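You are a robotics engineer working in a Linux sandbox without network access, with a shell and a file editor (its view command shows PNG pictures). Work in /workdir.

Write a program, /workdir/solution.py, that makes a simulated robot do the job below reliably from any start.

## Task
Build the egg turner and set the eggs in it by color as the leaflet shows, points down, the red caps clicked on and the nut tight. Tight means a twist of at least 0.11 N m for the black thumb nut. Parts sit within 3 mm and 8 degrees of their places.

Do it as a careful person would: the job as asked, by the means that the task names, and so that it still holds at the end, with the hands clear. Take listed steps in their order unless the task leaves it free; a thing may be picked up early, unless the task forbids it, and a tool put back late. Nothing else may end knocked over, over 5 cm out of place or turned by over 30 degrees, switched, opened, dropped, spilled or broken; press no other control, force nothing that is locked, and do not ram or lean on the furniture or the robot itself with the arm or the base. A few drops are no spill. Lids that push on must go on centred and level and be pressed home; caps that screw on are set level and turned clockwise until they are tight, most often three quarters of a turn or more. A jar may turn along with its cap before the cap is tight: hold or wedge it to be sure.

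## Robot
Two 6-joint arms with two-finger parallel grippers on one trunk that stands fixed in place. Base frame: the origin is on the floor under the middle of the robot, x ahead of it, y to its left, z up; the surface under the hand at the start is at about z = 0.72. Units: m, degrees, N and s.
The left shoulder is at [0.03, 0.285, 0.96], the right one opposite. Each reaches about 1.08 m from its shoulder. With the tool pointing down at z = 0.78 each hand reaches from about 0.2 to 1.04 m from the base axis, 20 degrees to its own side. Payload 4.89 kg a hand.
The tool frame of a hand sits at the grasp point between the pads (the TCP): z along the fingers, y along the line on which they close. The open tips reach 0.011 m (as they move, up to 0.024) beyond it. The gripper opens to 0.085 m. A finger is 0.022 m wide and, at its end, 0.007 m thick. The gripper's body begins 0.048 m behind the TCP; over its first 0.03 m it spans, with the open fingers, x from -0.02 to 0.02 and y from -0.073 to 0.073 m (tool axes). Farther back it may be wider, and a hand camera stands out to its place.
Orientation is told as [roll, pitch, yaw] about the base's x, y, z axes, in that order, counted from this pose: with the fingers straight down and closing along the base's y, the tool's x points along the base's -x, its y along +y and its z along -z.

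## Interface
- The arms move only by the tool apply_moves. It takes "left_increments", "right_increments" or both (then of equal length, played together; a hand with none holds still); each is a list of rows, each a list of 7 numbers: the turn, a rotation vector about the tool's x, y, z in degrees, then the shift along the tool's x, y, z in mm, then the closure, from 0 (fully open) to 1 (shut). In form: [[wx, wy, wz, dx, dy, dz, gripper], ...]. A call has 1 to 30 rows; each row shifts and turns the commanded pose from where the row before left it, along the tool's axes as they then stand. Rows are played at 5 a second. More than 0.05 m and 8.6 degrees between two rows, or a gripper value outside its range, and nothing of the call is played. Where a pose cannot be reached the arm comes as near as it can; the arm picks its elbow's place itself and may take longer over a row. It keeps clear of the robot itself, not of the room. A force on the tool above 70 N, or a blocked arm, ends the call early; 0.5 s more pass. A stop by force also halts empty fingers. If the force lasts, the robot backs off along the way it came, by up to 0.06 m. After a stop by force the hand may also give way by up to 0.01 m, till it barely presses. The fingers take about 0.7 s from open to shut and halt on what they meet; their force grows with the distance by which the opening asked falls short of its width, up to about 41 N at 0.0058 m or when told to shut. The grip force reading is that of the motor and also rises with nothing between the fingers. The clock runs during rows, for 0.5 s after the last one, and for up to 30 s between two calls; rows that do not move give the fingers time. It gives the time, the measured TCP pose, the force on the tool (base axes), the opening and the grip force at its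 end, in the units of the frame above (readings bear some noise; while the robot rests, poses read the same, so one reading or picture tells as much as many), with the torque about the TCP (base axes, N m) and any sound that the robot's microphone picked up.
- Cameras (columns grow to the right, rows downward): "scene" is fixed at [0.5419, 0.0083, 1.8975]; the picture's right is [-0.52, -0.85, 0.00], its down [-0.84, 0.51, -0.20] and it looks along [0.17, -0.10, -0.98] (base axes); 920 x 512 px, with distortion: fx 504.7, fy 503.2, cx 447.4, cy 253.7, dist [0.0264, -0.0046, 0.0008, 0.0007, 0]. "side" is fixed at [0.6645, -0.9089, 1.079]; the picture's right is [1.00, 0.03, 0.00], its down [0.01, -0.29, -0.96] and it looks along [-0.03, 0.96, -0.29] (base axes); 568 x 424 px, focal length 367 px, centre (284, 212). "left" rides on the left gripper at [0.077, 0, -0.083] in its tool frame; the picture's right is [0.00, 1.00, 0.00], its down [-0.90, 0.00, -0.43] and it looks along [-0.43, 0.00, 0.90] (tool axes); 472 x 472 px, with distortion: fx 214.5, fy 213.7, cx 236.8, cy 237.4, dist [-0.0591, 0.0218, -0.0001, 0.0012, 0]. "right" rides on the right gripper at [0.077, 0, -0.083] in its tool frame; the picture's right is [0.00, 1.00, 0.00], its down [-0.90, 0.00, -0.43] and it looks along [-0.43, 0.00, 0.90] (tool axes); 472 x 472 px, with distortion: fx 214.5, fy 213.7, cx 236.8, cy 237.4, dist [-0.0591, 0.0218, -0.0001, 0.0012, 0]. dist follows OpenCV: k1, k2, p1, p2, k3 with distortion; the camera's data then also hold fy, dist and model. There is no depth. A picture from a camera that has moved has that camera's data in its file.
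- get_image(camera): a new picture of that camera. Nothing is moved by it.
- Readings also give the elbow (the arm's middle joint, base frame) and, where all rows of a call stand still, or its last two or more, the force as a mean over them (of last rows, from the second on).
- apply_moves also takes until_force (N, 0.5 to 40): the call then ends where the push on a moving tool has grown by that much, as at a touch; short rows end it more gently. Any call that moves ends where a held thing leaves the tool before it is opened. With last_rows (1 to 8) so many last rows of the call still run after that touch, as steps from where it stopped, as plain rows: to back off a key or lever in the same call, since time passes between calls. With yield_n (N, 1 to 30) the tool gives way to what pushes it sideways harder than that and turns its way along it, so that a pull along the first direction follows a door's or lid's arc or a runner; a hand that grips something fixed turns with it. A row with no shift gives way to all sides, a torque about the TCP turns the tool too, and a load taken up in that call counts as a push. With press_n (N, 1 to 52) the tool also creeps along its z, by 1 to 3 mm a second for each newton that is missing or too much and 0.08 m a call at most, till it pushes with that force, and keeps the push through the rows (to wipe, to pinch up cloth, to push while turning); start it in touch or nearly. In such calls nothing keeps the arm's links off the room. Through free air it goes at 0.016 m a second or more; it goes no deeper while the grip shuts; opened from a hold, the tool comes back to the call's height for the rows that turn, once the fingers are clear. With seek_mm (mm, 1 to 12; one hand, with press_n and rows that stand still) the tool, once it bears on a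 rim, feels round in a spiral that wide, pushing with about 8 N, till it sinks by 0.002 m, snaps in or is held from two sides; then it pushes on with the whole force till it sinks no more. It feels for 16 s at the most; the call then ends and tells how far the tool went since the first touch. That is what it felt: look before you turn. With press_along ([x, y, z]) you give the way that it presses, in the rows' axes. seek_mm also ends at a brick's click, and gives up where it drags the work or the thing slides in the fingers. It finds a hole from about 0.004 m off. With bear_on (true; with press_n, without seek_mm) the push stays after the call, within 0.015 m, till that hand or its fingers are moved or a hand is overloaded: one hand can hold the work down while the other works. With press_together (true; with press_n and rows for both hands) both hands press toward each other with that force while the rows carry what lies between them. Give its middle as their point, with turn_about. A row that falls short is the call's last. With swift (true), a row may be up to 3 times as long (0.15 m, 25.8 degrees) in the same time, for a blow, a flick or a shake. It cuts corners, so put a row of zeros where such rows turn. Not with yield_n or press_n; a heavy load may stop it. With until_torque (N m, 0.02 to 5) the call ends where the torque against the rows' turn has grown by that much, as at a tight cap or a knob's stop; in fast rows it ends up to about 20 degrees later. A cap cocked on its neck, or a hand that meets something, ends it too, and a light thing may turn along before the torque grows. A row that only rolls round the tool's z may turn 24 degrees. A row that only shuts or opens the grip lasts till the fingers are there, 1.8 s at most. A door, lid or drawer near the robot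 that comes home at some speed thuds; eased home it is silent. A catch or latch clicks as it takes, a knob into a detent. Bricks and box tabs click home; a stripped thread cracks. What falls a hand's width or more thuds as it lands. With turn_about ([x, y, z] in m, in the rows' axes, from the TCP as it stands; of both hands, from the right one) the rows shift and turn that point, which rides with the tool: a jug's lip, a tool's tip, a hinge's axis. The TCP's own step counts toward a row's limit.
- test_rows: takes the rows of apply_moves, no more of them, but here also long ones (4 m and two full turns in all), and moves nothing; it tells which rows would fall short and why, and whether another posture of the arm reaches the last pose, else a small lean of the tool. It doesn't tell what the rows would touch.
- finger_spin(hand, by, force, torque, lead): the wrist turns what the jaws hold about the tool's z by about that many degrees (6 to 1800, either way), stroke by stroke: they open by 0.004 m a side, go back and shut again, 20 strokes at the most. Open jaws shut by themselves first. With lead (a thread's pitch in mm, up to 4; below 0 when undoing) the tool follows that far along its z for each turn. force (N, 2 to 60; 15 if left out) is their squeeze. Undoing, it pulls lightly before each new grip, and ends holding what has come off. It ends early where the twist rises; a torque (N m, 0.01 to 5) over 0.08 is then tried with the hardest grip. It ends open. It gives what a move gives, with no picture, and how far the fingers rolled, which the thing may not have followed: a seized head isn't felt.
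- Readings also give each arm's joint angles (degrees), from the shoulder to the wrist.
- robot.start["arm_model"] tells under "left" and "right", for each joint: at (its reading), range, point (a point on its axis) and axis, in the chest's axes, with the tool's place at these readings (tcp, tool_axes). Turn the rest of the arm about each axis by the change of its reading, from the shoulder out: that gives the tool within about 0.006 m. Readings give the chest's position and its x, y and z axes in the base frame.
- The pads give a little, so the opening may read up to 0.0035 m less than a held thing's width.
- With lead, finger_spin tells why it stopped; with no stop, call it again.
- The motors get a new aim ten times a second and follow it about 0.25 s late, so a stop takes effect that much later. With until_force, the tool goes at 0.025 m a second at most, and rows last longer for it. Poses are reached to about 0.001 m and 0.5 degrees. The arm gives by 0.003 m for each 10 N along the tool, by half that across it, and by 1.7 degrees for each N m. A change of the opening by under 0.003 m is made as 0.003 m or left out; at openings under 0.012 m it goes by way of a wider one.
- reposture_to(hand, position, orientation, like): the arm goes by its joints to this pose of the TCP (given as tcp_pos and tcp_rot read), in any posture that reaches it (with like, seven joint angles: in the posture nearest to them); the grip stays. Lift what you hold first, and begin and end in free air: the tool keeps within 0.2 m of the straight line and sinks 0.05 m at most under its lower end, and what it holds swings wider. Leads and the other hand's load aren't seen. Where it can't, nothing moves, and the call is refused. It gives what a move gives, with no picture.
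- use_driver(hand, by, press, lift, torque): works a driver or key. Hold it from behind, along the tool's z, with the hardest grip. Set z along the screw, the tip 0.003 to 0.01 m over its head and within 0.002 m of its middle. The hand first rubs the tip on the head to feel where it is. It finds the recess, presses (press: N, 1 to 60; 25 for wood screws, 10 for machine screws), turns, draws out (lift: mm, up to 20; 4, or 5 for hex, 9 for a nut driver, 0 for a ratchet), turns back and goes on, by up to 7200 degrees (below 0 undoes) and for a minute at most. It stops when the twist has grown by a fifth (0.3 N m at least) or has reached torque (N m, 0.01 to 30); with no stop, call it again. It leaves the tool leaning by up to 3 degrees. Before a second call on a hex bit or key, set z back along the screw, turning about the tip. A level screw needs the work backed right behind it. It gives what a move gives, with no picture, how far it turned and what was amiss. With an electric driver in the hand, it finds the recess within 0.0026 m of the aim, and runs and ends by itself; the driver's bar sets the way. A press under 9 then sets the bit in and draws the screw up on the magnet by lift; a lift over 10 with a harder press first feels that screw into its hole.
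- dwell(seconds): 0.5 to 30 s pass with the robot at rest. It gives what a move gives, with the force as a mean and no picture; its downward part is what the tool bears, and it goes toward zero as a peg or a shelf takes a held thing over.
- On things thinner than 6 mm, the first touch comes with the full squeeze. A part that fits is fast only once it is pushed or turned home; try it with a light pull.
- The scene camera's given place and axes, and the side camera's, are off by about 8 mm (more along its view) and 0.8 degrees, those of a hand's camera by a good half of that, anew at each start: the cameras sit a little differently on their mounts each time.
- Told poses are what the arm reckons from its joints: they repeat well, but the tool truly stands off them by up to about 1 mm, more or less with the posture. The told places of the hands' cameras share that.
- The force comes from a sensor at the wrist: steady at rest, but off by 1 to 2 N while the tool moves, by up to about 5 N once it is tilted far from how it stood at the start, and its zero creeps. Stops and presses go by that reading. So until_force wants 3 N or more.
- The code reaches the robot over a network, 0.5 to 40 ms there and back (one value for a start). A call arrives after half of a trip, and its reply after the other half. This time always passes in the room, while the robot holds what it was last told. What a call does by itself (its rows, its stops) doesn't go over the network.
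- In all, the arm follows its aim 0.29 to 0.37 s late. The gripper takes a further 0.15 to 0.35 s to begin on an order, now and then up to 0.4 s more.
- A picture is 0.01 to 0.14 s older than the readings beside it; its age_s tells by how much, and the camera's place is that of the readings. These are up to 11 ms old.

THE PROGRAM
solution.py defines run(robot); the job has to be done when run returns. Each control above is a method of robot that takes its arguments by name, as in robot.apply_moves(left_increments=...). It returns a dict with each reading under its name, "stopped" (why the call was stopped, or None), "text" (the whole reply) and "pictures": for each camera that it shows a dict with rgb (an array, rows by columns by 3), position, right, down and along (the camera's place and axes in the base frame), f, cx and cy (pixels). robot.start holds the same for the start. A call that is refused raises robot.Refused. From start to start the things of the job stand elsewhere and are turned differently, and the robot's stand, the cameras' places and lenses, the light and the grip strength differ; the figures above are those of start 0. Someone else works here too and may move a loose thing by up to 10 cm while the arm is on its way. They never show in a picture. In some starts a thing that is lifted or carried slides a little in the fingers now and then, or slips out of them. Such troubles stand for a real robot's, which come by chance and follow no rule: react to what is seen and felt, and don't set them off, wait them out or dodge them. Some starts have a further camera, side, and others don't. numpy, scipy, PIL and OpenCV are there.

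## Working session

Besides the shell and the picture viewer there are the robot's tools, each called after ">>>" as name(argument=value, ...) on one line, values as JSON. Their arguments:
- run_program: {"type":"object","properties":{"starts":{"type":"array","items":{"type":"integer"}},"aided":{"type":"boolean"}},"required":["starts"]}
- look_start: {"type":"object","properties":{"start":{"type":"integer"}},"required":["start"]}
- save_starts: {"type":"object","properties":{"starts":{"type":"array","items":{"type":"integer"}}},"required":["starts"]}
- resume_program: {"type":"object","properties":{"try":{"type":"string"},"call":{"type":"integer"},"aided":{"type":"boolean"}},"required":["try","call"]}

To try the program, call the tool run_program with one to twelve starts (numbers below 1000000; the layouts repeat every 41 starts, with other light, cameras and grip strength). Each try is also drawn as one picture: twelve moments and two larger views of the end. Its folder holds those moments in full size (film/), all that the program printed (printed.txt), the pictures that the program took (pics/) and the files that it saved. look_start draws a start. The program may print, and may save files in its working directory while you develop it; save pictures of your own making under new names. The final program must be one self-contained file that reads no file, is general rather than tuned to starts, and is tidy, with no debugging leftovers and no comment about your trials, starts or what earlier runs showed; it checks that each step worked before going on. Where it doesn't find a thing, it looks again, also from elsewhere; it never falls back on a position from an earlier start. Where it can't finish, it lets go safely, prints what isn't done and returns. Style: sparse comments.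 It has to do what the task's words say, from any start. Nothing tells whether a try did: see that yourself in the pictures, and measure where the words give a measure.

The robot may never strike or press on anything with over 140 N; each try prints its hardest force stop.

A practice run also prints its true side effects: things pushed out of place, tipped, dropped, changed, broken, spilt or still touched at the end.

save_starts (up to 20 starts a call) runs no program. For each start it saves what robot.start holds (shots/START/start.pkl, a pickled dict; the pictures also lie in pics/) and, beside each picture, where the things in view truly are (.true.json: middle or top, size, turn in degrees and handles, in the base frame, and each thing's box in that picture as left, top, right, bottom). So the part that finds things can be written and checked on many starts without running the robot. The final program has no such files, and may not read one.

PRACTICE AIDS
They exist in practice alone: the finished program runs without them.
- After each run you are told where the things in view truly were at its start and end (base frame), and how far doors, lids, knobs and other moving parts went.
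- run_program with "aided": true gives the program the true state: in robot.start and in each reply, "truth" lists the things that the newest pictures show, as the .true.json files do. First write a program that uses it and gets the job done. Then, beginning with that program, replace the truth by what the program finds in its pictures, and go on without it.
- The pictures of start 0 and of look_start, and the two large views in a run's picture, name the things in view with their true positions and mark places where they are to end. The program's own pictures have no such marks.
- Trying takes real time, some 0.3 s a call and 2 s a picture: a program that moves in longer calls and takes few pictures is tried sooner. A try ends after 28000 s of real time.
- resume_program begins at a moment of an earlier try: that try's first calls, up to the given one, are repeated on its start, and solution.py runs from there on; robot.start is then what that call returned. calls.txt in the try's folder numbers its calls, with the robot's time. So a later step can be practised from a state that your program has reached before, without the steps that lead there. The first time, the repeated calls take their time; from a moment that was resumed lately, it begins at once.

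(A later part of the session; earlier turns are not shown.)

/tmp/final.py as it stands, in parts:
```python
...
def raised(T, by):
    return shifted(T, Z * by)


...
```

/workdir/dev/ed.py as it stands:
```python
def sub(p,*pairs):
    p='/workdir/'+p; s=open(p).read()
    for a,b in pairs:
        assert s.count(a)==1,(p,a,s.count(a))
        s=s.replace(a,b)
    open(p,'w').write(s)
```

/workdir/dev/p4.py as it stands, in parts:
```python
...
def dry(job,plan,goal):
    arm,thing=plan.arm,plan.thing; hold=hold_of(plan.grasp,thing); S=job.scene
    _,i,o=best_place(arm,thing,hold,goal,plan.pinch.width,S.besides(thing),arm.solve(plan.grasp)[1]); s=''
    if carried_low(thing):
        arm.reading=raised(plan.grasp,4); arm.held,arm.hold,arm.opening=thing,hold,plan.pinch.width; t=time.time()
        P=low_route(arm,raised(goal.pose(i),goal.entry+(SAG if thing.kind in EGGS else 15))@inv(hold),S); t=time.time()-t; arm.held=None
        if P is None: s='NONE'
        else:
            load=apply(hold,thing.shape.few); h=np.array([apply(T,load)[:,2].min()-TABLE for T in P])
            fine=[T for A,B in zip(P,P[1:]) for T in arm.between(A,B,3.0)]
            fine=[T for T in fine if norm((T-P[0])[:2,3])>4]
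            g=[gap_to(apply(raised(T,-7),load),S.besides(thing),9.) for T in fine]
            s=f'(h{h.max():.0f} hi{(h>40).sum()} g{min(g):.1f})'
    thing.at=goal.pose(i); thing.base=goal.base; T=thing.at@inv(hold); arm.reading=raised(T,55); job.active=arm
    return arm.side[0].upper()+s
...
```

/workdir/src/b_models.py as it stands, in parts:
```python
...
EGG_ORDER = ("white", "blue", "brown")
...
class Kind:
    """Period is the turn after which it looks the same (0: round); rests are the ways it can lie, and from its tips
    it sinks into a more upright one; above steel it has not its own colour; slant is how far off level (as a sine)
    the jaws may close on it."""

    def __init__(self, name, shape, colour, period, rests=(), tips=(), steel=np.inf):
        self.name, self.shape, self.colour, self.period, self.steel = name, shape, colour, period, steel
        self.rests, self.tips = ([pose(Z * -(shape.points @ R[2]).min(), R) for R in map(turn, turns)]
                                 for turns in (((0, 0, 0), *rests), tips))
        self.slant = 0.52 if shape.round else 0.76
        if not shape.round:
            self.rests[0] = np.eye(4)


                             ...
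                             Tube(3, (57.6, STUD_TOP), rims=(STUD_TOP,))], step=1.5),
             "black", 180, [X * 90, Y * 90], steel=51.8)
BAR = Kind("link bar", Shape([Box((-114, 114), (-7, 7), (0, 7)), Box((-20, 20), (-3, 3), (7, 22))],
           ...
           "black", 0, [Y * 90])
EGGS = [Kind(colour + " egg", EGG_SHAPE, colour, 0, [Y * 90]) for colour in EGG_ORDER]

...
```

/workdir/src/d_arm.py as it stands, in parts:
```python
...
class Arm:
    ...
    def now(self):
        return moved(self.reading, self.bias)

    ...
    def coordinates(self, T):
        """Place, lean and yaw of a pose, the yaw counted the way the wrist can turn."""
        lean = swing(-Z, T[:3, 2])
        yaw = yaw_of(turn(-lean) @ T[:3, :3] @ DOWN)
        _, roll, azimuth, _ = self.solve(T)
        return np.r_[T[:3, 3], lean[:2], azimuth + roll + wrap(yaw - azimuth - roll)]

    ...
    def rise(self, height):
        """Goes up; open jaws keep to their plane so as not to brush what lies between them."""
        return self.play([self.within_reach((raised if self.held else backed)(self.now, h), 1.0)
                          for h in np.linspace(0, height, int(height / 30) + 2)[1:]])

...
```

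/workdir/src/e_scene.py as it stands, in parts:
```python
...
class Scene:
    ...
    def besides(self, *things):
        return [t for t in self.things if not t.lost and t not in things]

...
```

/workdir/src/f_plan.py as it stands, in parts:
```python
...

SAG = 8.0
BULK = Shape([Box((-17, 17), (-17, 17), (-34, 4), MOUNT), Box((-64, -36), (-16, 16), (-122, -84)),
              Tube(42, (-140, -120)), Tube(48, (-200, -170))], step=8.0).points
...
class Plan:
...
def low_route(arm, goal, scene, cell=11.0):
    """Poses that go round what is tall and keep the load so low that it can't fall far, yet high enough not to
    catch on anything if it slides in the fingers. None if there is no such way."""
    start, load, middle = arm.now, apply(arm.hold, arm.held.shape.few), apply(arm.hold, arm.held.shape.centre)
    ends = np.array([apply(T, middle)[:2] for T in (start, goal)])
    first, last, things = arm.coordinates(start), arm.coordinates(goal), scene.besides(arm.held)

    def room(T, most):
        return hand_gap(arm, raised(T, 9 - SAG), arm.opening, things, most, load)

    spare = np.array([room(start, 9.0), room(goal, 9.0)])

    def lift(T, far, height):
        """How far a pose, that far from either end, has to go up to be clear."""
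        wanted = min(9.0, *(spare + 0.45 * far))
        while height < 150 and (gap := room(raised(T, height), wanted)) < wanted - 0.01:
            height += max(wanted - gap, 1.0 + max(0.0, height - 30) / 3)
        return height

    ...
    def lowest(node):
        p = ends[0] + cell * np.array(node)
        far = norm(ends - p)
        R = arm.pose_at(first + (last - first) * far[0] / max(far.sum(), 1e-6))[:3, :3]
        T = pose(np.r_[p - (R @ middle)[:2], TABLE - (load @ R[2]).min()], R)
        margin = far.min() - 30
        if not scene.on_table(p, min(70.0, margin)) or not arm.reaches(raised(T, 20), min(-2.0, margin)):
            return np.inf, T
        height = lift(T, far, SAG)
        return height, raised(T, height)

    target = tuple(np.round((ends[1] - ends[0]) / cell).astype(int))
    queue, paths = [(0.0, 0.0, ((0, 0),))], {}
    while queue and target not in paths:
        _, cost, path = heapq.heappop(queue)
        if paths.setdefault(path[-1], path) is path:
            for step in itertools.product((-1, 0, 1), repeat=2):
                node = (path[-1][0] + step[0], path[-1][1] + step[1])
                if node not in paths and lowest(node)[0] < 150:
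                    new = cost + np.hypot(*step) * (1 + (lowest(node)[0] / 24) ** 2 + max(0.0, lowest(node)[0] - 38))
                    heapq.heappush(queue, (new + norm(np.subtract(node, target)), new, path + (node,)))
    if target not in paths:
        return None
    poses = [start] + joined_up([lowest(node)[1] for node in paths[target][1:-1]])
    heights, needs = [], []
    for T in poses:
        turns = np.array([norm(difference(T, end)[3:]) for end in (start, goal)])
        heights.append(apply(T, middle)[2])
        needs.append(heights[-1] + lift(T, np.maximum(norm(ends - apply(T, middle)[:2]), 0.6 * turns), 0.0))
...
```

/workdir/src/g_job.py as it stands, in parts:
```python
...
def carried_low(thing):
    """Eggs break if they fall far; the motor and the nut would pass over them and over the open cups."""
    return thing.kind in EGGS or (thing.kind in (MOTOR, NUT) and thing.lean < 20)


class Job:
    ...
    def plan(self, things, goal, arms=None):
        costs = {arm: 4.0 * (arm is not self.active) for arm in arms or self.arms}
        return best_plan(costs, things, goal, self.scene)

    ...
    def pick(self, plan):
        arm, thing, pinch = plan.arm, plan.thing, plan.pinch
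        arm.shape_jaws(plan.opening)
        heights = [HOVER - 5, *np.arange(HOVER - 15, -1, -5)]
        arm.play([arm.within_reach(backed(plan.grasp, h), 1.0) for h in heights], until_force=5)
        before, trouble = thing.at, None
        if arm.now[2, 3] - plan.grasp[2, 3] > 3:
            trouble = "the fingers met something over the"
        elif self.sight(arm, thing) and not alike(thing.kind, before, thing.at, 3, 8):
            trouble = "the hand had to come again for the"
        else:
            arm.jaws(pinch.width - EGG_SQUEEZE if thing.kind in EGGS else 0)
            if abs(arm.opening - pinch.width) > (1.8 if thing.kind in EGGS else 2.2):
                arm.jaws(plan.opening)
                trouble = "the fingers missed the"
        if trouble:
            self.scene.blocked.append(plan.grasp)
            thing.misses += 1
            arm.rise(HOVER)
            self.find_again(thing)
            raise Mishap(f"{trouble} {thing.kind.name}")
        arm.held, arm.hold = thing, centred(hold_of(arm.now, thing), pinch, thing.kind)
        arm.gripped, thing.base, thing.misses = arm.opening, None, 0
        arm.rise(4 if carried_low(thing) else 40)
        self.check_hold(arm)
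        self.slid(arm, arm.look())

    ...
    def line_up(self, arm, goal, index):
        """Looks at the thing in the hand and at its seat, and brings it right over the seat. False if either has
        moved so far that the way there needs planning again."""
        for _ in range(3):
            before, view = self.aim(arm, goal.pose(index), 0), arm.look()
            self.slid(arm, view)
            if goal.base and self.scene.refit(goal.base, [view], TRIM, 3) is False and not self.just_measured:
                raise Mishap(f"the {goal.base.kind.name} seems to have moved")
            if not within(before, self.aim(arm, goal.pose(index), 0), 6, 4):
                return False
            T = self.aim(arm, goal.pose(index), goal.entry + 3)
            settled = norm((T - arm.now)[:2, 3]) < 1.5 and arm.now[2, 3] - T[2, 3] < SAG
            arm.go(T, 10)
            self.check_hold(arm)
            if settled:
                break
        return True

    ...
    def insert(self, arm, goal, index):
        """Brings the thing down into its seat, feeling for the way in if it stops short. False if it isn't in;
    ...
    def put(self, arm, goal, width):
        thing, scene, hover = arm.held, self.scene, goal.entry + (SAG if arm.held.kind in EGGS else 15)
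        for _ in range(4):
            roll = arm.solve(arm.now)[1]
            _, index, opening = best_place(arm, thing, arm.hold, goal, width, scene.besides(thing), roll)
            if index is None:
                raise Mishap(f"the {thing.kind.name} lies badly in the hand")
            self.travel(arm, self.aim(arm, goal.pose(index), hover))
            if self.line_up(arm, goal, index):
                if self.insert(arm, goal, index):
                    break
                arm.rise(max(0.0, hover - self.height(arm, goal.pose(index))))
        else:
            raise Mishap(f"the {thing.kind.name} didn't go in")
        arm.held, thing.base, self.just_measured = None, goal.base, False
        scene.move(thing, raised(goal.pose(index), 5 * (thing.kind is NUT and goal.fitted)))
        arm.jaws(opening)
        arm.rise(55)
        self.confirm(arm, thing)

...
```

```bash
cd /workdir; cp -r src /tmp/src_031; grep -n "SAG" src/*.py dev/*.py | cut -c1-170; python3 - <<'E'
import sys; sys.path.insert(0,'dev')
from ed import sub
sub('src/b_models.py',
('''    the jaws may close on it."""

    def __init__(self, name, shape, colour, period, rests=(), tips=(), steel=np.inf):
        self.name, self.shape, self.colour, self.period, self.steel = name, shape, colour, period, steel
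''','''    the jaws may close on it; sag is the room left under it for sliding down in the fingers."""

    def __init__(self, name, shape, colour, period, rests=(), tips=(), steel=np.inf, sag=15.0):
        self.name, self.shape, self.colour, self.period, self.steel, self.sag = name, shape, colour, period, steel, sag
'''),
('''[X * 90, Y * 90], steel=51.8)''','''[X * 90, Y * 90], steel=51.8, sag=22.0)'''),
('''colour, 0, [Y * 90]) for colour in EGG_ORDER]''','''colour, 0, [Y * 90], sag=8.0) for colour in EGG_ORDER]'''))
sub('src/f_plan.py',
('''SAG = 8.0
''',''),
('''    first, last, things = arm.coordinates(start), arm.coordinates(goal), scene.besides(arm.held)
''','''    first, last = arm.coordinates(start), arm.coordinates(goal)
    things, sag = scene.besides(arm.held), arm.held.kind.sag
'''),
('raised(T, 9 - SAG)','raised(T, 9 - sag)'),
('lift(T, far, SAG)','lift(T, far, sag)'),
('''                    new = cost + np.hypot(*step) * (1 + (lowest(node)[0] / 24) ** 2 + max(0.0, lowest(node)[0] - 38))
''','''                    over = lowest(node)[0] - sag
                    new = cost + np.hypot(*step) * (1 + ((over + 8) / 24) ** 2 + max(0.0, over - 30))
'''))
sub('src/g_job.py',
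('arm.rise(4 if carried_low(thing) else 40)','arm.rise(thing.kind.sag - 4 if carried_low(thing) else 40)'),
('arm.now[2, 3] - T[2, 3] < SAG','arm.now[2, 3] - T[2, 3] < 8'),
('goal.entry + (SAG if arm.held.kind in EGGS else 15)','goal.entry + arm.held.kind.sag'))
sub('dev/p4.py',('raised(plan.grasp,4)','raised(plan.grasp,thing.kind.sag-4)'),('goal.entry+(SAG if thing.kind in EGGS else 15)','goal.entry+thing.kind.sag'),('raised(T,-7)','raised(T,1-thing.kind.sag)'))
E
awk 'length>120' src/*.py; (time python3 dev/p4.py "range(0,20)") > /tmp/p4a.txt 2>&1 & (time python3 dev/p4.py "range(20,40)") > /tmp/p4b.txt 2>&1; wait; cut -c1-200 /tmp/p4a.txt /tmp/p4b.txt
```

```text
src/f_plan.py:5:SAG = 8.0
src/f_plan.py:287:        return hand_gap(arm, raised(T, 9 - SAG), arm.opening, things, most, load)
src/f_plan.py:310:        height = lift(T, far, SAG)
src/g_job.py:289:            settled = norm((T - arm.now)[:2, 3]) < 1.5 and arm.now[2, 3] - T[2, 3] < SAG
src/g_job.py:325:        thing, scene, hover = arm.held, self.scene, goal.entry + (SAG if arm.held.kind in EGGS else 15)
dev/p4.py:8:        P=low_route(arm,raised(goal.pose(i),goal.entry+(SAG if thing.kind in EGGS else 15))@inv(hold),S); t=time.time()-t; arm.held=None
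Still running in the background as job /tmp/bash_jobs.1000/7f770531e8c8 (pid 13024).
```

```bash
cd /workdir; cut -c1-200 /tmp/p4a.txt /tmp/p4b.txt
```

```text
0 | R(h49 hi8 g1.5) R(h112 hi11 g1.0) R(h39 hi0 g1.0) R(h39 hi0 g3.7) R(h37 hi0 g1.0) R(h38 hi0 g1.0) R(h37 hi0 g1.0) R(h37 hi0 g1.0) 
1 L(h32 hi0 g1.4)> | R(h50 hi9 g1.5) R(h112 hi11 g9.0) R(h37 hi0 g1.3) R(h38 hi0 g1.2) R(h37 hi0 g1.0) R(h38 hi0 g1.0) R(h37 hi0 g1.0) R(h37 hi0 g1.0) 
2 R(h34 hi0 g1.0)> | L(h49 hi7 g1.0) R(h112 hi22 g4.0) R(h38 hi0 g1.0) R(h39 hi0 g1.0) R(h38 hi0 g1.0) R(h38 hi0 g1.0) R(h37 hi0 g1.0) R(h37 hi0 g1.0) 
3 R(h34 hi0 g1.5)> | R(h49 hi8 g1.5) R(h112 hi11 g1.0) R(h39 hi0 g1.0) R(h38 hi0 g3.3) R(h38 hi0 g1.0) R(h37 hi0 g1.0) R(h37 hi0 g1.0) R(h38 hi0 g1.0) 
4 L(h33 hi0 g1.7)> R(h37 hi0 g1.4)> | R(h49 hi7 g1.0) R(h112 hi13 g1.0) R(h39 hi0 g1.0) R(h37 hi0 g1.8) R(h38 hi0 g1.0) R(h38 hi0 g1.0) R(h37 hi0 g1.0) R(h37 hi0 g1.0) 
5 | R(h49 hi9 g1.5) R(h112 hi13 g2.4) R(h39 hi0 g1.0) R(h38 hi0 g1.0) R(h38 hi0 g1.0) R(h37 hi0 g1.0) R(h38 hi0 g1.0) R(h37 hi0 g1.0) 
6 R(h33 hi0 g1.8)> | R(h48 hi8 g1.5) R(h112 hi13 g7.5) R(h39 hi0 g1.0) R(h37 hi0 g1.0) R(h37 hi0 g1.0) R(h38 hi0 g1.0) R(h37 hi0 g1.0) R(h37 hi0 g1.0) 
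7 L(h33 hi0 g1.9)> | R(h49 hi12 g1.5) R(h112 hi14 g4.8) R(h38 hi0 g1.0) R(h38 hi0 g2.6) R(h39 hi0 g1.0) R(h37 hi0 g1.0) R(h37 hi0 g1.0) R(h37 hi0 g1.0) 
8 | R(h49 hi7 g1.0) R(h112 hi13 g2.0) L(h37 hi0 g1.5) L(h37 hi0 g1.0) L(h38 hi0 g1.0) R(h38 hi0 g1.0) R(h38 hi0 g1.0) R(h37 hi0 g1.0) 
9 | R(h49 hi9 g1.5) R(h112 hi12 g8.5) L(h37 hi0 g1.0) R(h39 hi0 g1.0) L(h37 hi0 g1.0) R(h37 hi0 g1.0) R(h37 hi0 g1.0) R(h37 hi0 g1.0) 
10 L(h33 hi0 g1.3)> | R(h48 hi8 g1.5) R(h112 hi12 g1.0) R(h38 hi0 g1.0) R(h38 hi0 g3.4) R(h38 hi0 g1.0) R(h39 hi0 g1.0) R(h37 hi0 g1.0) R(h38 hi0 g1.0) 
11 | R(h49 hi9 g1.5) R(h112 hi13 g6.4) R(h38 hi0 g1.0) R(h39 hi0 g1.0) R(h39 hi0 g1.0) R(h38 hi0 g1.0) R(h38 hi0 g1.0) R(h39 hi0 g1.0) 
20 | R(h49 hi8 g1.0) R(h112 hi13 g4.7) L(h37 hi0 g1.2) LNONE L(h37 hi0 g1.0) L(h38 hi0 g1.0) L(h37 hi0 g1.0) LNONE 
21 R(h33 hi0 g1.7)> | R(h48 hi9 g1.5) R(h112 hi12 g1.0) R(h37 hi0 g1.0) R(h38 hi0 g2.8) R(h39 hi0 g1.0) R(h37 hi0 g1.0) R(h37 hi0 g1.0) R(h37 hi0 g1.0) 
22 R(h33 hi0 g1.5)> | R(h49 hi8 g1.5) R(h112 hi13 g1.0) R(h37 hi0 g1.0) R(h40 hi3 g1.0) R(h39 hi0 g1.0) R(h38 hi0 g1.0) R(h37 hi0 g1.0) R(h37 hi0 g1.0) 
23 | R(h49 hi7 g1.0) R(h112 hi12 g1.2) R(h39 hi0 g1.0) R(h38 hi0 g1.9) R(h37 hi0 g1.0) R(h39 hi0 g1.0) R(h38 hi0 g1.0) R(h38 hi0 g1.0) 
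24 | L(h48 hi10 g1.5) L(h112 hi12 g1.0) L(h37 hi0 g1.9) L(h39 hi0 g1.0) L(h39 hi0 g1.0) L(h41 hi3 g1.0) L(h37 hi0 g1.0) L(h37 hi0 g1.0) 
25 R(h32 hi0 g1.2)> R(h33 hi0 g1.3)> | R(h49 hi13 g1.5) R(h112 hi11 g9.0) R(h39 hi0 g1.0) R(h38 hi0 g1.7) R(h39 hi0 g1.0) R(h38 hi0 g1.0) R(h37 hi0 g1.0) R(h38 hi0 g1.0) 
26 R(h35 hi0 g1.5)> | R(h49 hi7 g1.0) R(h112 hi12 g4.4) L(h38 hi0 g1.0) L(h37 hi0 g1.1) L(h38 hi0 g1.0) R(h38 hi0 g1.0) R(h37 hi0 g1.0) R(h38 hi0 g1.0) 
27 | R(h49 hi9 g1.5) L(h112 hi13 g1.0) L(h39 hi0 g1.7) L(h38 hi0 g2.5) L(h38 hi0 g1.0) L(h38 hi0 g1.0) L(h37 hi0 g1.0) L(h39 hi0 g1.0) 
28 | LNONE L(h112 hi13 g9.0) L(h37 hi0 g1.7) L(h37 hi0 g1.7) L(h37 hi0 g0.2) L(h39 hi0 g1.0) L(h37 hi0 g1.0) L(h37 hi0 g1.0) 
29 R(h32 hi0 g1.3)> | R(h49 hi9 g1.5) R(h112 hi13 g7.9) R(h38 hi0 g1.0) R(h38 hi0 g1.0) R(h39 hi0 g1.0) R(h38 hi0 g1.0) R(h38 hi0 g1.0) R(h38 hi0 g1.0) 
30 | L(h52 hi32 g1.5) R(h112 hi13 g6.0) R(h39 hi0 g1.3) R(h39 hi0 g1.3) R(h37 hi0 g1.0) R(h44 hi3 g1.0) R(h37 hi0 g1.0) R(h37 hi0 g1.6) 
31 L(h33 hi0 g-1.8)> | L(h49 hi8 g1.0) L(h112 hi19 g4.3) L(h38 hi0 g3.3) L(h38 hi0 g1.0) L(h37 hi0 g1.0) L(h39 hi0 g1.0) L(h37 hi0 g1.0) L(h37 hi0 g1.0) 
```

```bash
cd /workdir; cat /tmp/p4a.txt /tmp/p4b.txt | grep "NONE\|FAIL\|g-\|real" | cut -c1-220; cat dev/p1.py | head -60
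```

```text
14 L(h32 hi0 g-2.6)> | R(h52 hi14 g1.5) R(h112 hi13 g7.4) R(h39 hi0 g1.0) R(h38 hi0 g1.0) R(h39 hi0 g1.0) R(h38 hi0 g1.0) R(h37 hi0 g1.0) R(h37 hi0 g1.0) 
real	28m13.980s
20 | R(h49 hi8 g1.0) R(h112 hi13 g4.7) L(h37 hi0 g1.2) LNONE L(h37 hi0 g1.0) L(h38 hi0 g1.0) L(h37 hi0 g1.0) LNONE 
28 | LNONE L(h112 hi13 g9.0) L(h37 hi0 g1.7) L(h37 hi0 g1.7) L(h37 hi0 g0.2) L(h39 hi0 g1.0) L(h37 hi0 g1.0) L(h37 hi0 g1.0) 
31 L(h33 hi0 g-1.8)> | L(h49 hi8 g1.0) L(h112 hi19 g4.3) L(h38 hi0 g3.3) L(h38 hi0 g1.0) L(h37 hi0 g1.0) L(h39 hi0 g1.0) L(h37 hi0 g1.0) L(h37 hi0 g1.0) 
39 L(h47 hi4 g-0.6)> | L(h49 hi16 g1.0) L(h112 hi13 g9.0) L(h38 hi0 g2.8) LNONE L(h39 hi0 g1.0) L(h38 hi0 g1.0) L(h38 hi0 g1.0) L(h38 hi0 g1.0) 
real	28m8.013s
exec(open('/workdir/dev/lib.py').read())
class R0: pass
def layout(n):
    r=R0(); r.start=pickle.load(open(f'shots/{n}/start.pkl','rb')); job=Job(r); S=job.scene
    tr=json.load(open(f'shots/{n}/pics/000_scene.true.json'))['things']; names=[t['name'] for t in tr]
    T=true_things(tr)
    for t,d in zip(T,tr):
        if t.kind in EGGS:
            t.at=pose(t.at[:3,3],turn(Z*d['yaw'])@turn(Y*d['tilt']))
        else: t.at[2,3]=TABLE
    fr=[t for t in T if t.kind is FRAME]
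    f=f'/tmp/lay{n}.pkl'
    if not os.path.exists(f):
        V=[View(r.start['pictures'][a.side],a.camera,85) for a in job.arms]
        sw=Sweep(V, [], (300, -600), (1300, 900), 8.0)
        fits=[Fit(Thing(FRAME,flat(*t.at[:2,3],TABLE,0)),[v],FLAT,16,[v.cover([])]) for t,_ in sw.search(FRAME, FRAME.rests, (3, 20, 40), 3, rim=24) for v in V]
        b=max(fits,key=lambda f:f.score*min(f.seen,.6)); print('   frame score %.2f'%b.score); S.frame=b.thing; S.things=[S.frame]; S.find_table(V); pickle.dump((S.frame.at,S.leaflet and S.leaflet.at,S.table),open(f,'wb'))
    F,Lf,tab=pickle.load(open(f,'rb'))
    S.frame=Thing(FRAME,flat(*F[:2,3],TABLE,yaw_of(F))); S.leaflet=Thing(LEAFLET,Lf if Lf is not None else flat(F[0,3]+230,F[1,3],TABLE,0))
    S.things=[S.frame,S.leaflet]+[t for t in T if t.kind is not FRAME]; S.table=tab
    if n==36: S.frame.at=flat(790,100); S.leaflet.at=flat(1010,60)
    S.table=cv2.convexHull(np.float32([(x,y) for x in (440,1240) for y in (F[1,3]-600,F[1,3]+600)]))[:,0]
    if not S.of(BOARD):
        cup=[(t,d) for t,d in zip(T,tr) if t.kind in EGGS and abs(t.at[2,3]-758)<1.5]
        V=[View(r.start['pictures'][a.side],a.camera,85) for a in job.arms]
        b=Sweep(V,[S.frame,S.leaflet],(400,-600),(1100,500)).search(BOARD,BOARD.rests,(6,20),1)[0][0]
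        if cup:
            b.at=flat(*b.at[:2,3],TABLE,cup[0][1]['yaw']); C=apply(b.at,[(*xy,0) for xy in CUPS]); d=(cup[0][0].middle-C)*(1,1,0); b.at=shifted(b.at,d[norm(d).argmin()])
        S.things.append(b)
    return job,Lf is not None
def dry(job,plan,goal):
    arm,thing=plan.arm,plan.thing; hold=hold_of(plan.grasp,thing)
    _,i,o=best_place(arm,thing,hold,goal,plan.pinch.width,job.scene.besides(thing),arm.solve(plan.grasp)[1])
    thing.at=goal.pose(i); thing.base=goal.base; T=thing.at@inv(hold); arm.reading=raised(T,55); job.active=arm
    a,b=angle(plan.grasp[:3,2],-Z),angle(T[:3,2],-Z)
    return arm.side[0].upper()+(f'{a:.0f}/{b:.0f}' if max(a,b)>1 else '')
def rearr(job,t,step):
    for so in job.stopovers(t) if can_take(job.arms,t,job.scene) else ():
        at,t.at=t.at,so.pose(0); onward=angle(at[:3,2],Z)>20 or job.plan([t],job.step_for(t)); t.at=at
        plan=onward and job.plan([t],so)
        if plan: return dry(job,plan,so)+'>'
def dostep(job,step,only=None):
    s=''; S=job.scene
    for k in range(4):
        free=only or [t for t in S.besides(*[x.thing for x in job.steps]) if t.kind is step.kind]
        plan=job.plan([t for t in free if t.lean<20],step)
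        if plan: step.thing=plan.thing; return s+dry(job,plan,step)
        r=next(filter(None,(rearr(job,t,step) for t in free)),None)
        if not r: break
        s+=r
    return s+'FAIL'
if __name__=='__main__':
  for n in eval(sys.argv[1]):
    job,ok=layout(n); S=job.scene; job.steps=leaflet_steps(S.frame); out=[]; t0=time.time(); pre=[]
    for step in job.steps[::-1]:
        for k in range(3):
            L=[t for t in S.of(step.kind) if t.kind in EGGS and t.lean>20]
            if L: pre.append(rearr(job,L[0],step) or 'FAIL')
    if len(sys.argv)>2:
        rng=np.random.default_rng(n)
```

```bash
cd /workdir; sed 's/if P is None: s=.NONE./if P is None: s="NONE"; print("   none:",thing.kind.name,thing.middle,goal.pose(i)[:3,3],"frame",S.frame.at[:2,3],"table",S.table.min(0),S.table.max(0),"slack",arm.solve(arm.now)[:2],arm.solve(goal.pose(i)@inv(hold))[:2])/' dev/p4.py > /tmp/p5.py; (python3 /tmp/p5.py "[20,39]" > /tmp/a.txt 2>&1 &  python3 /tmp/p5.py "[28]" > /tmp/b.txt 2>&1; wait); cut -c1-250 /tmp/a.txt /tmp/b.txt; grep -n "def on_table" -A8 src/e_scene.py; grep -n "def find_table" -A32 src/e_scene.py
```

```text
   none: brown egg [394. -47. 748.] [602.13 358.18 762.6 ] frame [638.26 252.88] table [ 440.   -347.12] [1240.    852.88] slack (np.float64(240.8162176101044), np.float64(-34.06144324448414)) (np.float64(212.84375943852484), np.float64(-38.172826823
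   none: white egg [391. 113. 748.] [600.98 218.19 762.6 ] frame [638.26 252.88] table [ 440.   -347.12] [1240.    852.88] slack (np.float64(114.55003596669826), np.float64(10.591015561266122)) (np.float64(245.28943261569316), np.float64(6.5764159186
20 | R(h49 hi8 g1.0) R(h112 hi13 g4.7) L(h37 hi0 g1.2) LNONE L(h37 hi0 g1.0) L(h38 hi0 g1.0) L(h37 hi0 g1.0) LNONE 
   none: brown egg [359. 116. 748.] [610.51 456.92 762.6 ] frame [647.6  351.96] table [ 440.   -248.04] [1240.    951.96] slack (np.float64(88.529860989403), np.float64(-32.84745974018493)) (np.float64(219.1782140099338), np.float64(-32.841953535753
39 L(h47 hi4 g-0.6)> | L(h49 hi16 g1.0) L(h112 hi13 g9.0) L(h38 hi0 g2.8) LNONE L(h39 hi0 g1.0) L(h38 hi0 g1.0) L(h38 hi0 g1.0) L(h38 hi0 g1.0) 
   none: motor [353.  28. 758.] [714.05 245.96 728.  ] frame [638.92 350.87] table [ 440.   -249.13] [1240.    950.87] slack (np.float64(157.05973475455107), np.float64(-65.65224103224934)) (np.float64(250.6325719182621), np.float64(-86.4463159548374
28 | LNONE L(h112 hi13 g9.0) L(h37 hi0 g1.7) L(h37 hi0 g1.7) L(h37 hi0 g0.2) L(h39 hi0 g1.0) L(h37 hi0 g1.0) L(h37 hi0 g1.0) 
141:    def on_table(self, p, margin=0.0):
142-        return cv2.pointPolygonTest(self.table, (float(p[0]), float(p[1])), True) >= margin
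143-
144-    def move(self, thing, at):
145-        """Notes a new pose for a thing, and for all that sits in it."""
146-        thing.at = at
147-        if thing.base:
148-            thing.seat = inv(thing.base.at) @ at
149-        for rider in self.things:
190:    def find_table(self, views):
191-        """Finds the table top under the frame, and the leaflet that stands on it. False if no such top shows."""
192-        middle = self.frame.middle[:2]
193-        sweep = Sweep(views, self.besides(), middle - (800, 1100), middle + (800, 1100), 6.0)
194-        tops = sweep.search(TOP, [np.eye(4)], (-0.1,), 1, norm(sweep.xy - middle) < 400, 24, (-8, 9))
195-        if not tops:
196-            return False
197-        corners = TOP.shape.hi * [(1, 1, 0), (-1, 1, 0), (-1, -1, 0), (1, -1, 0)]
198-        self.table = apply(tops[0][0].at, corners)[:, :2].astype(np.float32)
199-        seeds = sweep.search(LEAFLET, LEAFLET.rests, (6,), 5, sweep.within(self.table), 18, (-40, 41))
200-        best = max((Fit(t, views, FLAT, 25, sweep.covers) for t, _ in seeds), key=lambda f: f.score, default=None)
201-        if best and best.score > 0.3:
202-            self.things.append(best.thing)
203-        return True
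204-
205-    def match(self, seed, views, covers, prior=FLAT, doubt=6):
206-        """The best fit near a seed, in the views that show it from nearest."""
207-        order = sorted(range(len(views)), key=lambda k: norm(views[k].eye - seed.middle)
208-                       + 1000 * (views[k].shows(seed.points, covers[k])[0].mean() < 0.4))
209-        views, covers = ([each[k] for k in order[:4]] for each in (views, covers))
210-        if seed.kind in EGGS:
211-            return fit_egg(seed, views, doubt, covers)
212-        fit = best_fit(seed, views, prior, doubt, covers) if prior is FLAT else Fit(seed, views, prior, doubt, covers)
213-        if seed.kind is CRADLE:
214-            fit.thing.at = pin_first(fit.at, views, covers)
215-        flipped = Thing(seed.kind, fit.at @ pose(2 * seed.shape.centre) @ UPSIDE_DOWN)
216-        if seed.kind is NUT and fit.thing.lean > 120:
217-            fit.thing = flipped
218-        if seed.kind is CAP and prior is not NEAR:
219-            fit = max(fit, Fit(flipped, views, prior, 1.5, covers), key=lambda f: f.score - 0.08 * (f.thing.lean > 120))
220-        return fit
221-
222-    def missing(self):
```

```bash
cd /workdir; cat src/a_geometry.py; sed -n 1,58p src/b_models.py
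```

```text
"""Builds the egg turner as its leaflet shows and sets the eggs in it. Lengths are in mm, angles in degrees."""
import collections
import functools
import heapq
import itertools

import cv2
import numpy as np
from scipy import linalg, ndimage
from scipy.spatial.transform import Rotation

TABLE = 720.0
X, Y, Z = np.eye(3)


# ---------------------------------------------------------------- geometry

def norm(v):
    return np.linalg.norm(v, axis=-1)


def unit(v):
    v = np.asarray(v, float)
    return v / np.maximum(norm(v), 1e-12)[..., None]


def turn(vector):
    return cv2.Rodrigues(np.radians(np.asarray(vector, float)))[0]


def turn_of(R):
    return np.degrees(Rotation.from_matrix(R).as_rotvec())


def swing(a, b):
    """The shortest turn that takes direction a to direction b, as a rotation vector."""
    axis = np.cross(a, b)
    if norm(axis) < 1e-9:
        axis = np.cross(a, X if abs(a[0]) < 0.9 else Y)
    return unit(axis) * angle(a, b)


def angle(a, b):
    return np.degrees(np.arccos(np.clip(unit(a) @ unit(b), -1, 1)))


def wrap(a):
    return (a + 180.0) % 360.0 - 180.0


def pose(p=(0, 0, 0), R=None):
    T = np.eye(4)
    T[:3, 3] = p
    if R is not None:
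        T[:3, :3] = R
    return T


def flat(x, y, z=TABLE, yaw=0.0):
    return pose((x, y, z), turn(Z * yaw))


def yaw_of(T):
    return np.degrees(np.arctan2(T[1, 0], T[0, 0]))


def inv(T):
    return pose(-T[:3, :3].T @ T[:3, 3], T[:3, :3].T)


def apply(T, P):
    return np.asarray(P, float) @ T[:3, :3].T + T[:3, 3]


def shifted(T, by):
    return pose(T[:3, 3] + by, T[:3, :3])


def raised(T, by):
    return shifted(T, Z * by)


def twist(v):
    return pose(v[:3], turn(v[3:]))


def moved(T, by):
    return pose(T[:3, 3] + by[:3], turn(by[3:]) @ T[:3, :3])


def difference(A, B):
    """The shift and turn, in the room's axes, that move B to A."""
    return np.r_[A[:3, 3] - B[:3, 3], turn_of(A[:3, :3] @ B[:3, :3].T)]


def within(A, B, distance, degrees):
    off = difference(A, B)
    return norm(off[:3]) < distance and norm(off[3:]) < degrees


def line(a, b, step):
    a, b = np.asarray(a, float), np.asarray(b, float)
    n = max(2, int(norm(b - a) / step + 0.37))
    return a + np.outer((np.arange(n) + 0.5) / n, b - a), np.tile(unit(b - a), (n, 1))


def circle(centre, radius, step):
    n = max(12, int(2 * np.pi * radius / step + 0.37))
    a = (np.arange(n) + 0.5) * 2 * np.pi / n
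    out = np.stack([np.cos(a), np.sin(a), 0 * a], 1)
    return np.asarray(centre, float) + radius * out, np.cross(Z, out)


def joined(pairs):
    return tuple(np.concatenate(column) for column in zip(*pairs))


def slab(o, d, lo, hi):
    d = np.where(np.abs(d) < 1e-9, 1e-9, d)
    a, b = (lo - o) / d, (hi - o) / d
    return np.minimum(a, b), np.maximum(a, b)


def round_span(o, D):
    """Where rays from o enter and leave the unit circle or sphere."""
    a, b = np.maximum((D * D).sum(1), 1e-12), D @ o
    root = b * b - a * (o @ o - 1)
    half = np.sqrt(np.maximum(root, 0))
    return np.where(root > 0, (-b - half) / a, np.inf), np.where(root > 0, (-b + half) / a, -np.inf)


class Box:
    def __init__(self, x, y, z, at=None):
        self.lo, self.hi = np.sort(np.array([x, y, z], float), 1).T
        self.at = np.eye(4) if at is None else at

    def hit(self, o, D):
        near, far = slab(o, D, self.lo, self.hi)
        t = near.max(1)
        return np.where((t < far.min(1)) & (t > 0), t, np.inf), np.eye(3)[near.argmax(1)]

    def edges(self, step):
        out = []
        for k in range(3):
            for u, v in itertools.product((self.lo, self.hi), repeat=2):
                a = self.lo.copy()
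                a[k - 1], a[k - 2] = u[k - 1], v[k - 2]
                b = a.copy()
                b[k] = self.hi[k]
                out.append(line(a, b, step))
        return out

    def outline(self, eye, step):
        return []

    def corners(self):
        return np.array(list(itertools.product(*zip(self.lo, self.hi))))

    def distance(self, P):
        q = np.maximum(self.lo - P, P - self.hi)
        return norm(np.maximum(q, 0)) + np.minimum(q.max(1), 0)


class Tube:
    def __init__(self, radius, z, at=None, bore=0.0, rims=None):
        self.radius, self.z, self.bore, self.rims = radius, sorted(z), bore, z if rims is None else rims
        self.at = np.eye(4) if at is None else at

    def hit(self, o, D):
        a, b = slab(o[2], D[:, 2], *self.z)
        c, d = round_span(o[:2] / self.radius, D[:, :2] / self.radius)
        t, end = np.maximum(a, c), np.minimum(b, d)
        if self.bore:
            e, f = round_span(o[:2] / self.bore, D[:, :2] / self.bore)
            t = np.where((t > e) & (t < f), f, t)
        t = np.where((t < end) & (t > 0), t, np.inf)
        side = unit((o + D * np.minimum(t, 1e5)[:, None]) * (1, 1, 0))
        return t, np.where((t == a)[:, None], Z, side)

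    def edges(self, step):
        return [circle(Z * z, r, step) for z in self.rims for r in (self.radius, self.bore) if r]

    def outline(self, eye, step):
        spread = np.arccos(min(1.0, self.radius / max(norm(eye[:2]), 1e-6)))
        spots = [self.radius * np.array([np.cos(a), np.sin(a)])
                 for a in np.arctan2(eye[1], eye[0]) + np.array([spread, -spread])]
        return [line([*s, self.z[0]], [*s, self.z[1]], step) for s in spots]

    def corners(self):
        return np.array(list(itertools.product(*[(-self.radius, self.radius)] * 2, self.z)))

    def distance(self, P):
        r = norm(P[:, :2])
        across = np.maximum(r - self.radius, self.bore - r) if self.bore else r - self.radius
        q = np.stack([across, np.maximum(self.z[0] - P[:, 2], P[:, 2] - self.z[1])], 1)
        return norm(np.maximum(q, 0)) + np.minimum(q.max(1), 0)


class Ovoid:
    """An egg about its middle, with its point toward -z."""

    def __init__(self, radius, half, taper):
        self.axes, self.taper, self.at = np.array([radius, radius, half]), taper, np.eye(4)

    def surface(self, S):
        P = S * self.axes
        P[:, :2] *= 1 + self.taper * S[:, 2:]
        return P

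    def hit(self, o, D):
        t = round_span(o / self.axes, D / self.axes)[0]
        return np.where(t > 0, t, np.inf), unit(o + D * np.minimum(t, 1e5)[:, None])

    def corners(self):
        return np.array(list(itertools.product((-1, 1), repeat=3))) * self.axes

    def rim(self, eye, count=72):
        """Points of the outline as seen from eye, with the outward normals there."""
        w = unit(eye / self.axes)
        around = circle((0, 0, 0), 1.0, 2 * np.pi / count)[0] @ turn(swing(Z, w)).T
        low, high = np.full(count, -0.6), np.full(count, 1.3)
        for _ in range(11):
            mid = (low + high) / 2
            S = around * np.cos(mid)[:, None] + np.outer(np.sin(mid), w)
            P, k = self.surface(S), 1 + self.taper * S[:, 2]
            N = S / self.axes
            N[:, :2] /= k[:, None]
            N[:, 2] -= (1 - S[:, 2] ** 2) * self.taper / (k * self.axes[2])
            facing = ((eye - P) * N).sum(1) > 0
            low, high = np.where(facing, low, mid), np.where(facing, mid, high)
        return P, unit(N)

    def distance(self, P):
        k = 1 + self.taper * np.clip(P[:, 2:] / self.axes[2], -1, 1)
        S = np.hstack([P[:, :2] / k, P[:, 2:]]) / self.axes
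        r = np.maximum(norm(S), 1e-6)
        return r * (r - 1) / np.maximum(norm(S / self.axes), 1e-9)


class Shape:
    """A body made of solids. Marks are edges on its surface that no solid has, such as holes."""

    def __init__(self, solids, marks=(), step=2.0):
        self.solids, self.step = solids, step
        self.backs = [inv(s.at) for s in solids]
        self.round = solids[0] if isinstance(solids[0], Ovoid) else None
        if self.round:
            self.points = self.round.surface(unit(np.random.default_rng(0).normal(size=(400, 3))))
        else:
            pairs = [(apply(s.at, P), T @ s.at[:3, :3].T) for s in solids for P, T in s.edges(step)]
            self.points, self.tangents = joined(pairs + list(marks))
            self.marked = np.arange(len(self.points)) >= sum(len(P) for P, _ in pairs)
        self.lo, self.hi = self.points.min(0) - 0.5, self.points.max(0) + 0.5
        self.centre = np.zeros(3) if self.round else (self.lo + self.hi) / 2
        self.radius = norm(self.points - self.centre).max() + 1
        self.few, self.recent = self.points[::max(1, len(self.points) // 200)], []

    def hit(self, o, D):
        best, normal = np.full(len(D), np.inf), np.zeros_like(D)
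        for solid, back in zip(self.solids, self.backs):
            t, n = solid.hit(apply(back, o), D @ back[:3, :3].T)
            nearer = t < best
            best[nearer], normal[nearer] = t[nearer], n[nearer] @ back[:3, :3]
        return best, normal

    def distance(self, P):
        return np.min([s.distance(apply(b, P)) for s, b in zip(self.solids, self.backs)], 0)

    def edges(self, eye):
        """The edge points seen from eye, the outward direction across each, and whether it is on the outline."""
        for earlier, edges in self.recent:
            if norm(eye - earlier) < 0.015 * norm(eye):
                return edges
        self.recent = [(eye, self.trace(eye))] + self.recent[:30]
        return self.recent[0][1]

    def trace(self, eye):
        if self.round:
            P, M = self.round.rim(eye)
            return P, M, np.ones(len(P), bool)
        sides = [(apply(s.at, P), T @ s.at[:3, :3].T) for s, b in zip(self.solids, self.backs)
                 for P, T in s.outline(apply(b, eye), self.step)]
        P, T = joined([(self.points, self.tangents)] + sides)
        M, far = unit(np.cross(T, P - eye)), norm(P - eye)
        (ta, na), (tb, nb) = (self.hit(eye, unit(P + 0.1 * s * M - eye)) for s in (1, -1))
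        nearest = np.minimum(ta, tb)
        marked = np.r_[self.marked, np.zeros(len(P) - len(self.marked), bool)]
        outer = np.isinf(ta) != np.isinf(tb)
        crease = (np.abs((na * nb).sum(1)) < 0.8) | (np.maximum(ta, tb) > far + 4)
        grazing = np.arange(len(P)) >= len(self.marked)
        seen = (nearest > far - 0.8 - 2 * grazing) & (nearest < far + 4) & (outer | crease | marked)
        return P[seen], np.where((ta < tb)[:, None], -M, M)[seen], outer[seen]


# ---------------------------------------------------------------- the things

SLOTS = (-35.0, 35.0, 105.0)
EGG_ORDER = ("white", "blue", "brown")
LINK_X, POCKET_Y, RING_X = 75.0, -105.0, 37.0
MOTOR_SEAT, CRADLE_SEAT, TRUNNION, PIN_TOP, STUD_TOP, BAR_SEAT, BAR_TOP = 8.0, 20.0, 35.0, 64.0, 76.0, 66.0, 74.0
EGG_IN_RING, EGG_IN_CUP = 22.6, 38.3
CUPS = [(x, y) for x in (-75.0, 0.0, 75.0) for y in (-37.5, 37.5)]
OPEN = 85.3


def frame_shape():
    solids = [Box((-94.4, 94.4), (-141.8, 141.8), (2.5, 6.4))]
    ends = np.r_[-65.2, np.add.outer(SLOTS, (-4.7, 4.7)).ravel(), 135.2].reshape(-1, 2)
    for s in (1, -1):
        solids += [Box((s * 79.6, s * 88.1), (-65.2, 135.2), (6.4, 51))]
        solids += [Box((s * 79.6, s * 88.1), end, (51, 62)) for end in ends]
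        solids += [Box(LINK_X + s * np.array([15.6, 19]), POCKET_Y + np.array([-24, 24]), (6.4, 22)),
                   Box(LINK_X + np.array([-15.6, 15.6]), POCKET_Y + s * np.array([20.6, 24]), (6.4, 22))]
    return Shape(solids, step=3.0)


def cradle_shape():
    solids = [Box((-15, 15), (-7, 7), (0, 8)), Tube(3, (45, PIN_TOP), pose(X * LINK_X))]
    for s in (1, -1):
        solids += [Tube(23, (0, 8), pose(X * s * RING_X), bore=17), Box((s * 59, s * 72), (-7, 7), (0, 8)),
                   Box((s * 72, s * 78), (-9, 9), (0, 45)),
                   Tube(3.5, (s * 78, s * 94), pose(Z * TRUNNION, turn(Y * 90)))]
    return Shape(solids)


def finger_drop(opening):
    """How much farther the pads stand out than when the jaws are wide open."""
    return np.sqrt(57.5 ** 2 - (opening / 2 - 5.65) ** 2) - 44


def pad_boxes(opening):
    h, d = opening / 2, finger_drop(opening)
    return [Box((-9.7, 9.7), (s * (h - 0.35), s * (h + 7.85)), (d - 26.5, d + 11.05)) for s in (1, -1)]


@functools.lru_cache(None)
def gripper_shape(opening):
    h, d = opening / 2, finger_drop(opening)
    solids = pad_boxes(opening) + [Box((-21, 21), (-38, 38), (-98, -53)), Tube(40, (-190, -96))]
    crank = np.array([0, 30.6, -83.5])
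    knuckle = crank + turn(X * (37.8 - 1.04 * h)) @ Y * 31.8
    for s in (1, -1):
        solids += [Box((-8, 8), (s * (h + 7), s * (h + 14)), (d - 27, d - 6)),
                   Box((-14, 14), (s * (h + 2), s * (h + 31)), (d - 46, d - 26))]
        for a, b, half in (((0, 13.2, -77.5), (0, h + 7.5, d - 33.5), 19.5), (knuckle, (0, h + 25.5, d - 40), 14),
                           (crank, knuckle, 14)):
            a, b = np.multiply([a, b], (1, s, 1))
            solids.append(Box((-half, half), (-6.8, 6.8), (-6, norm(b - a) + 6), pose(a, turn(swing(Z, b - a)))))
    return Shape(solids, step=4.0)
```

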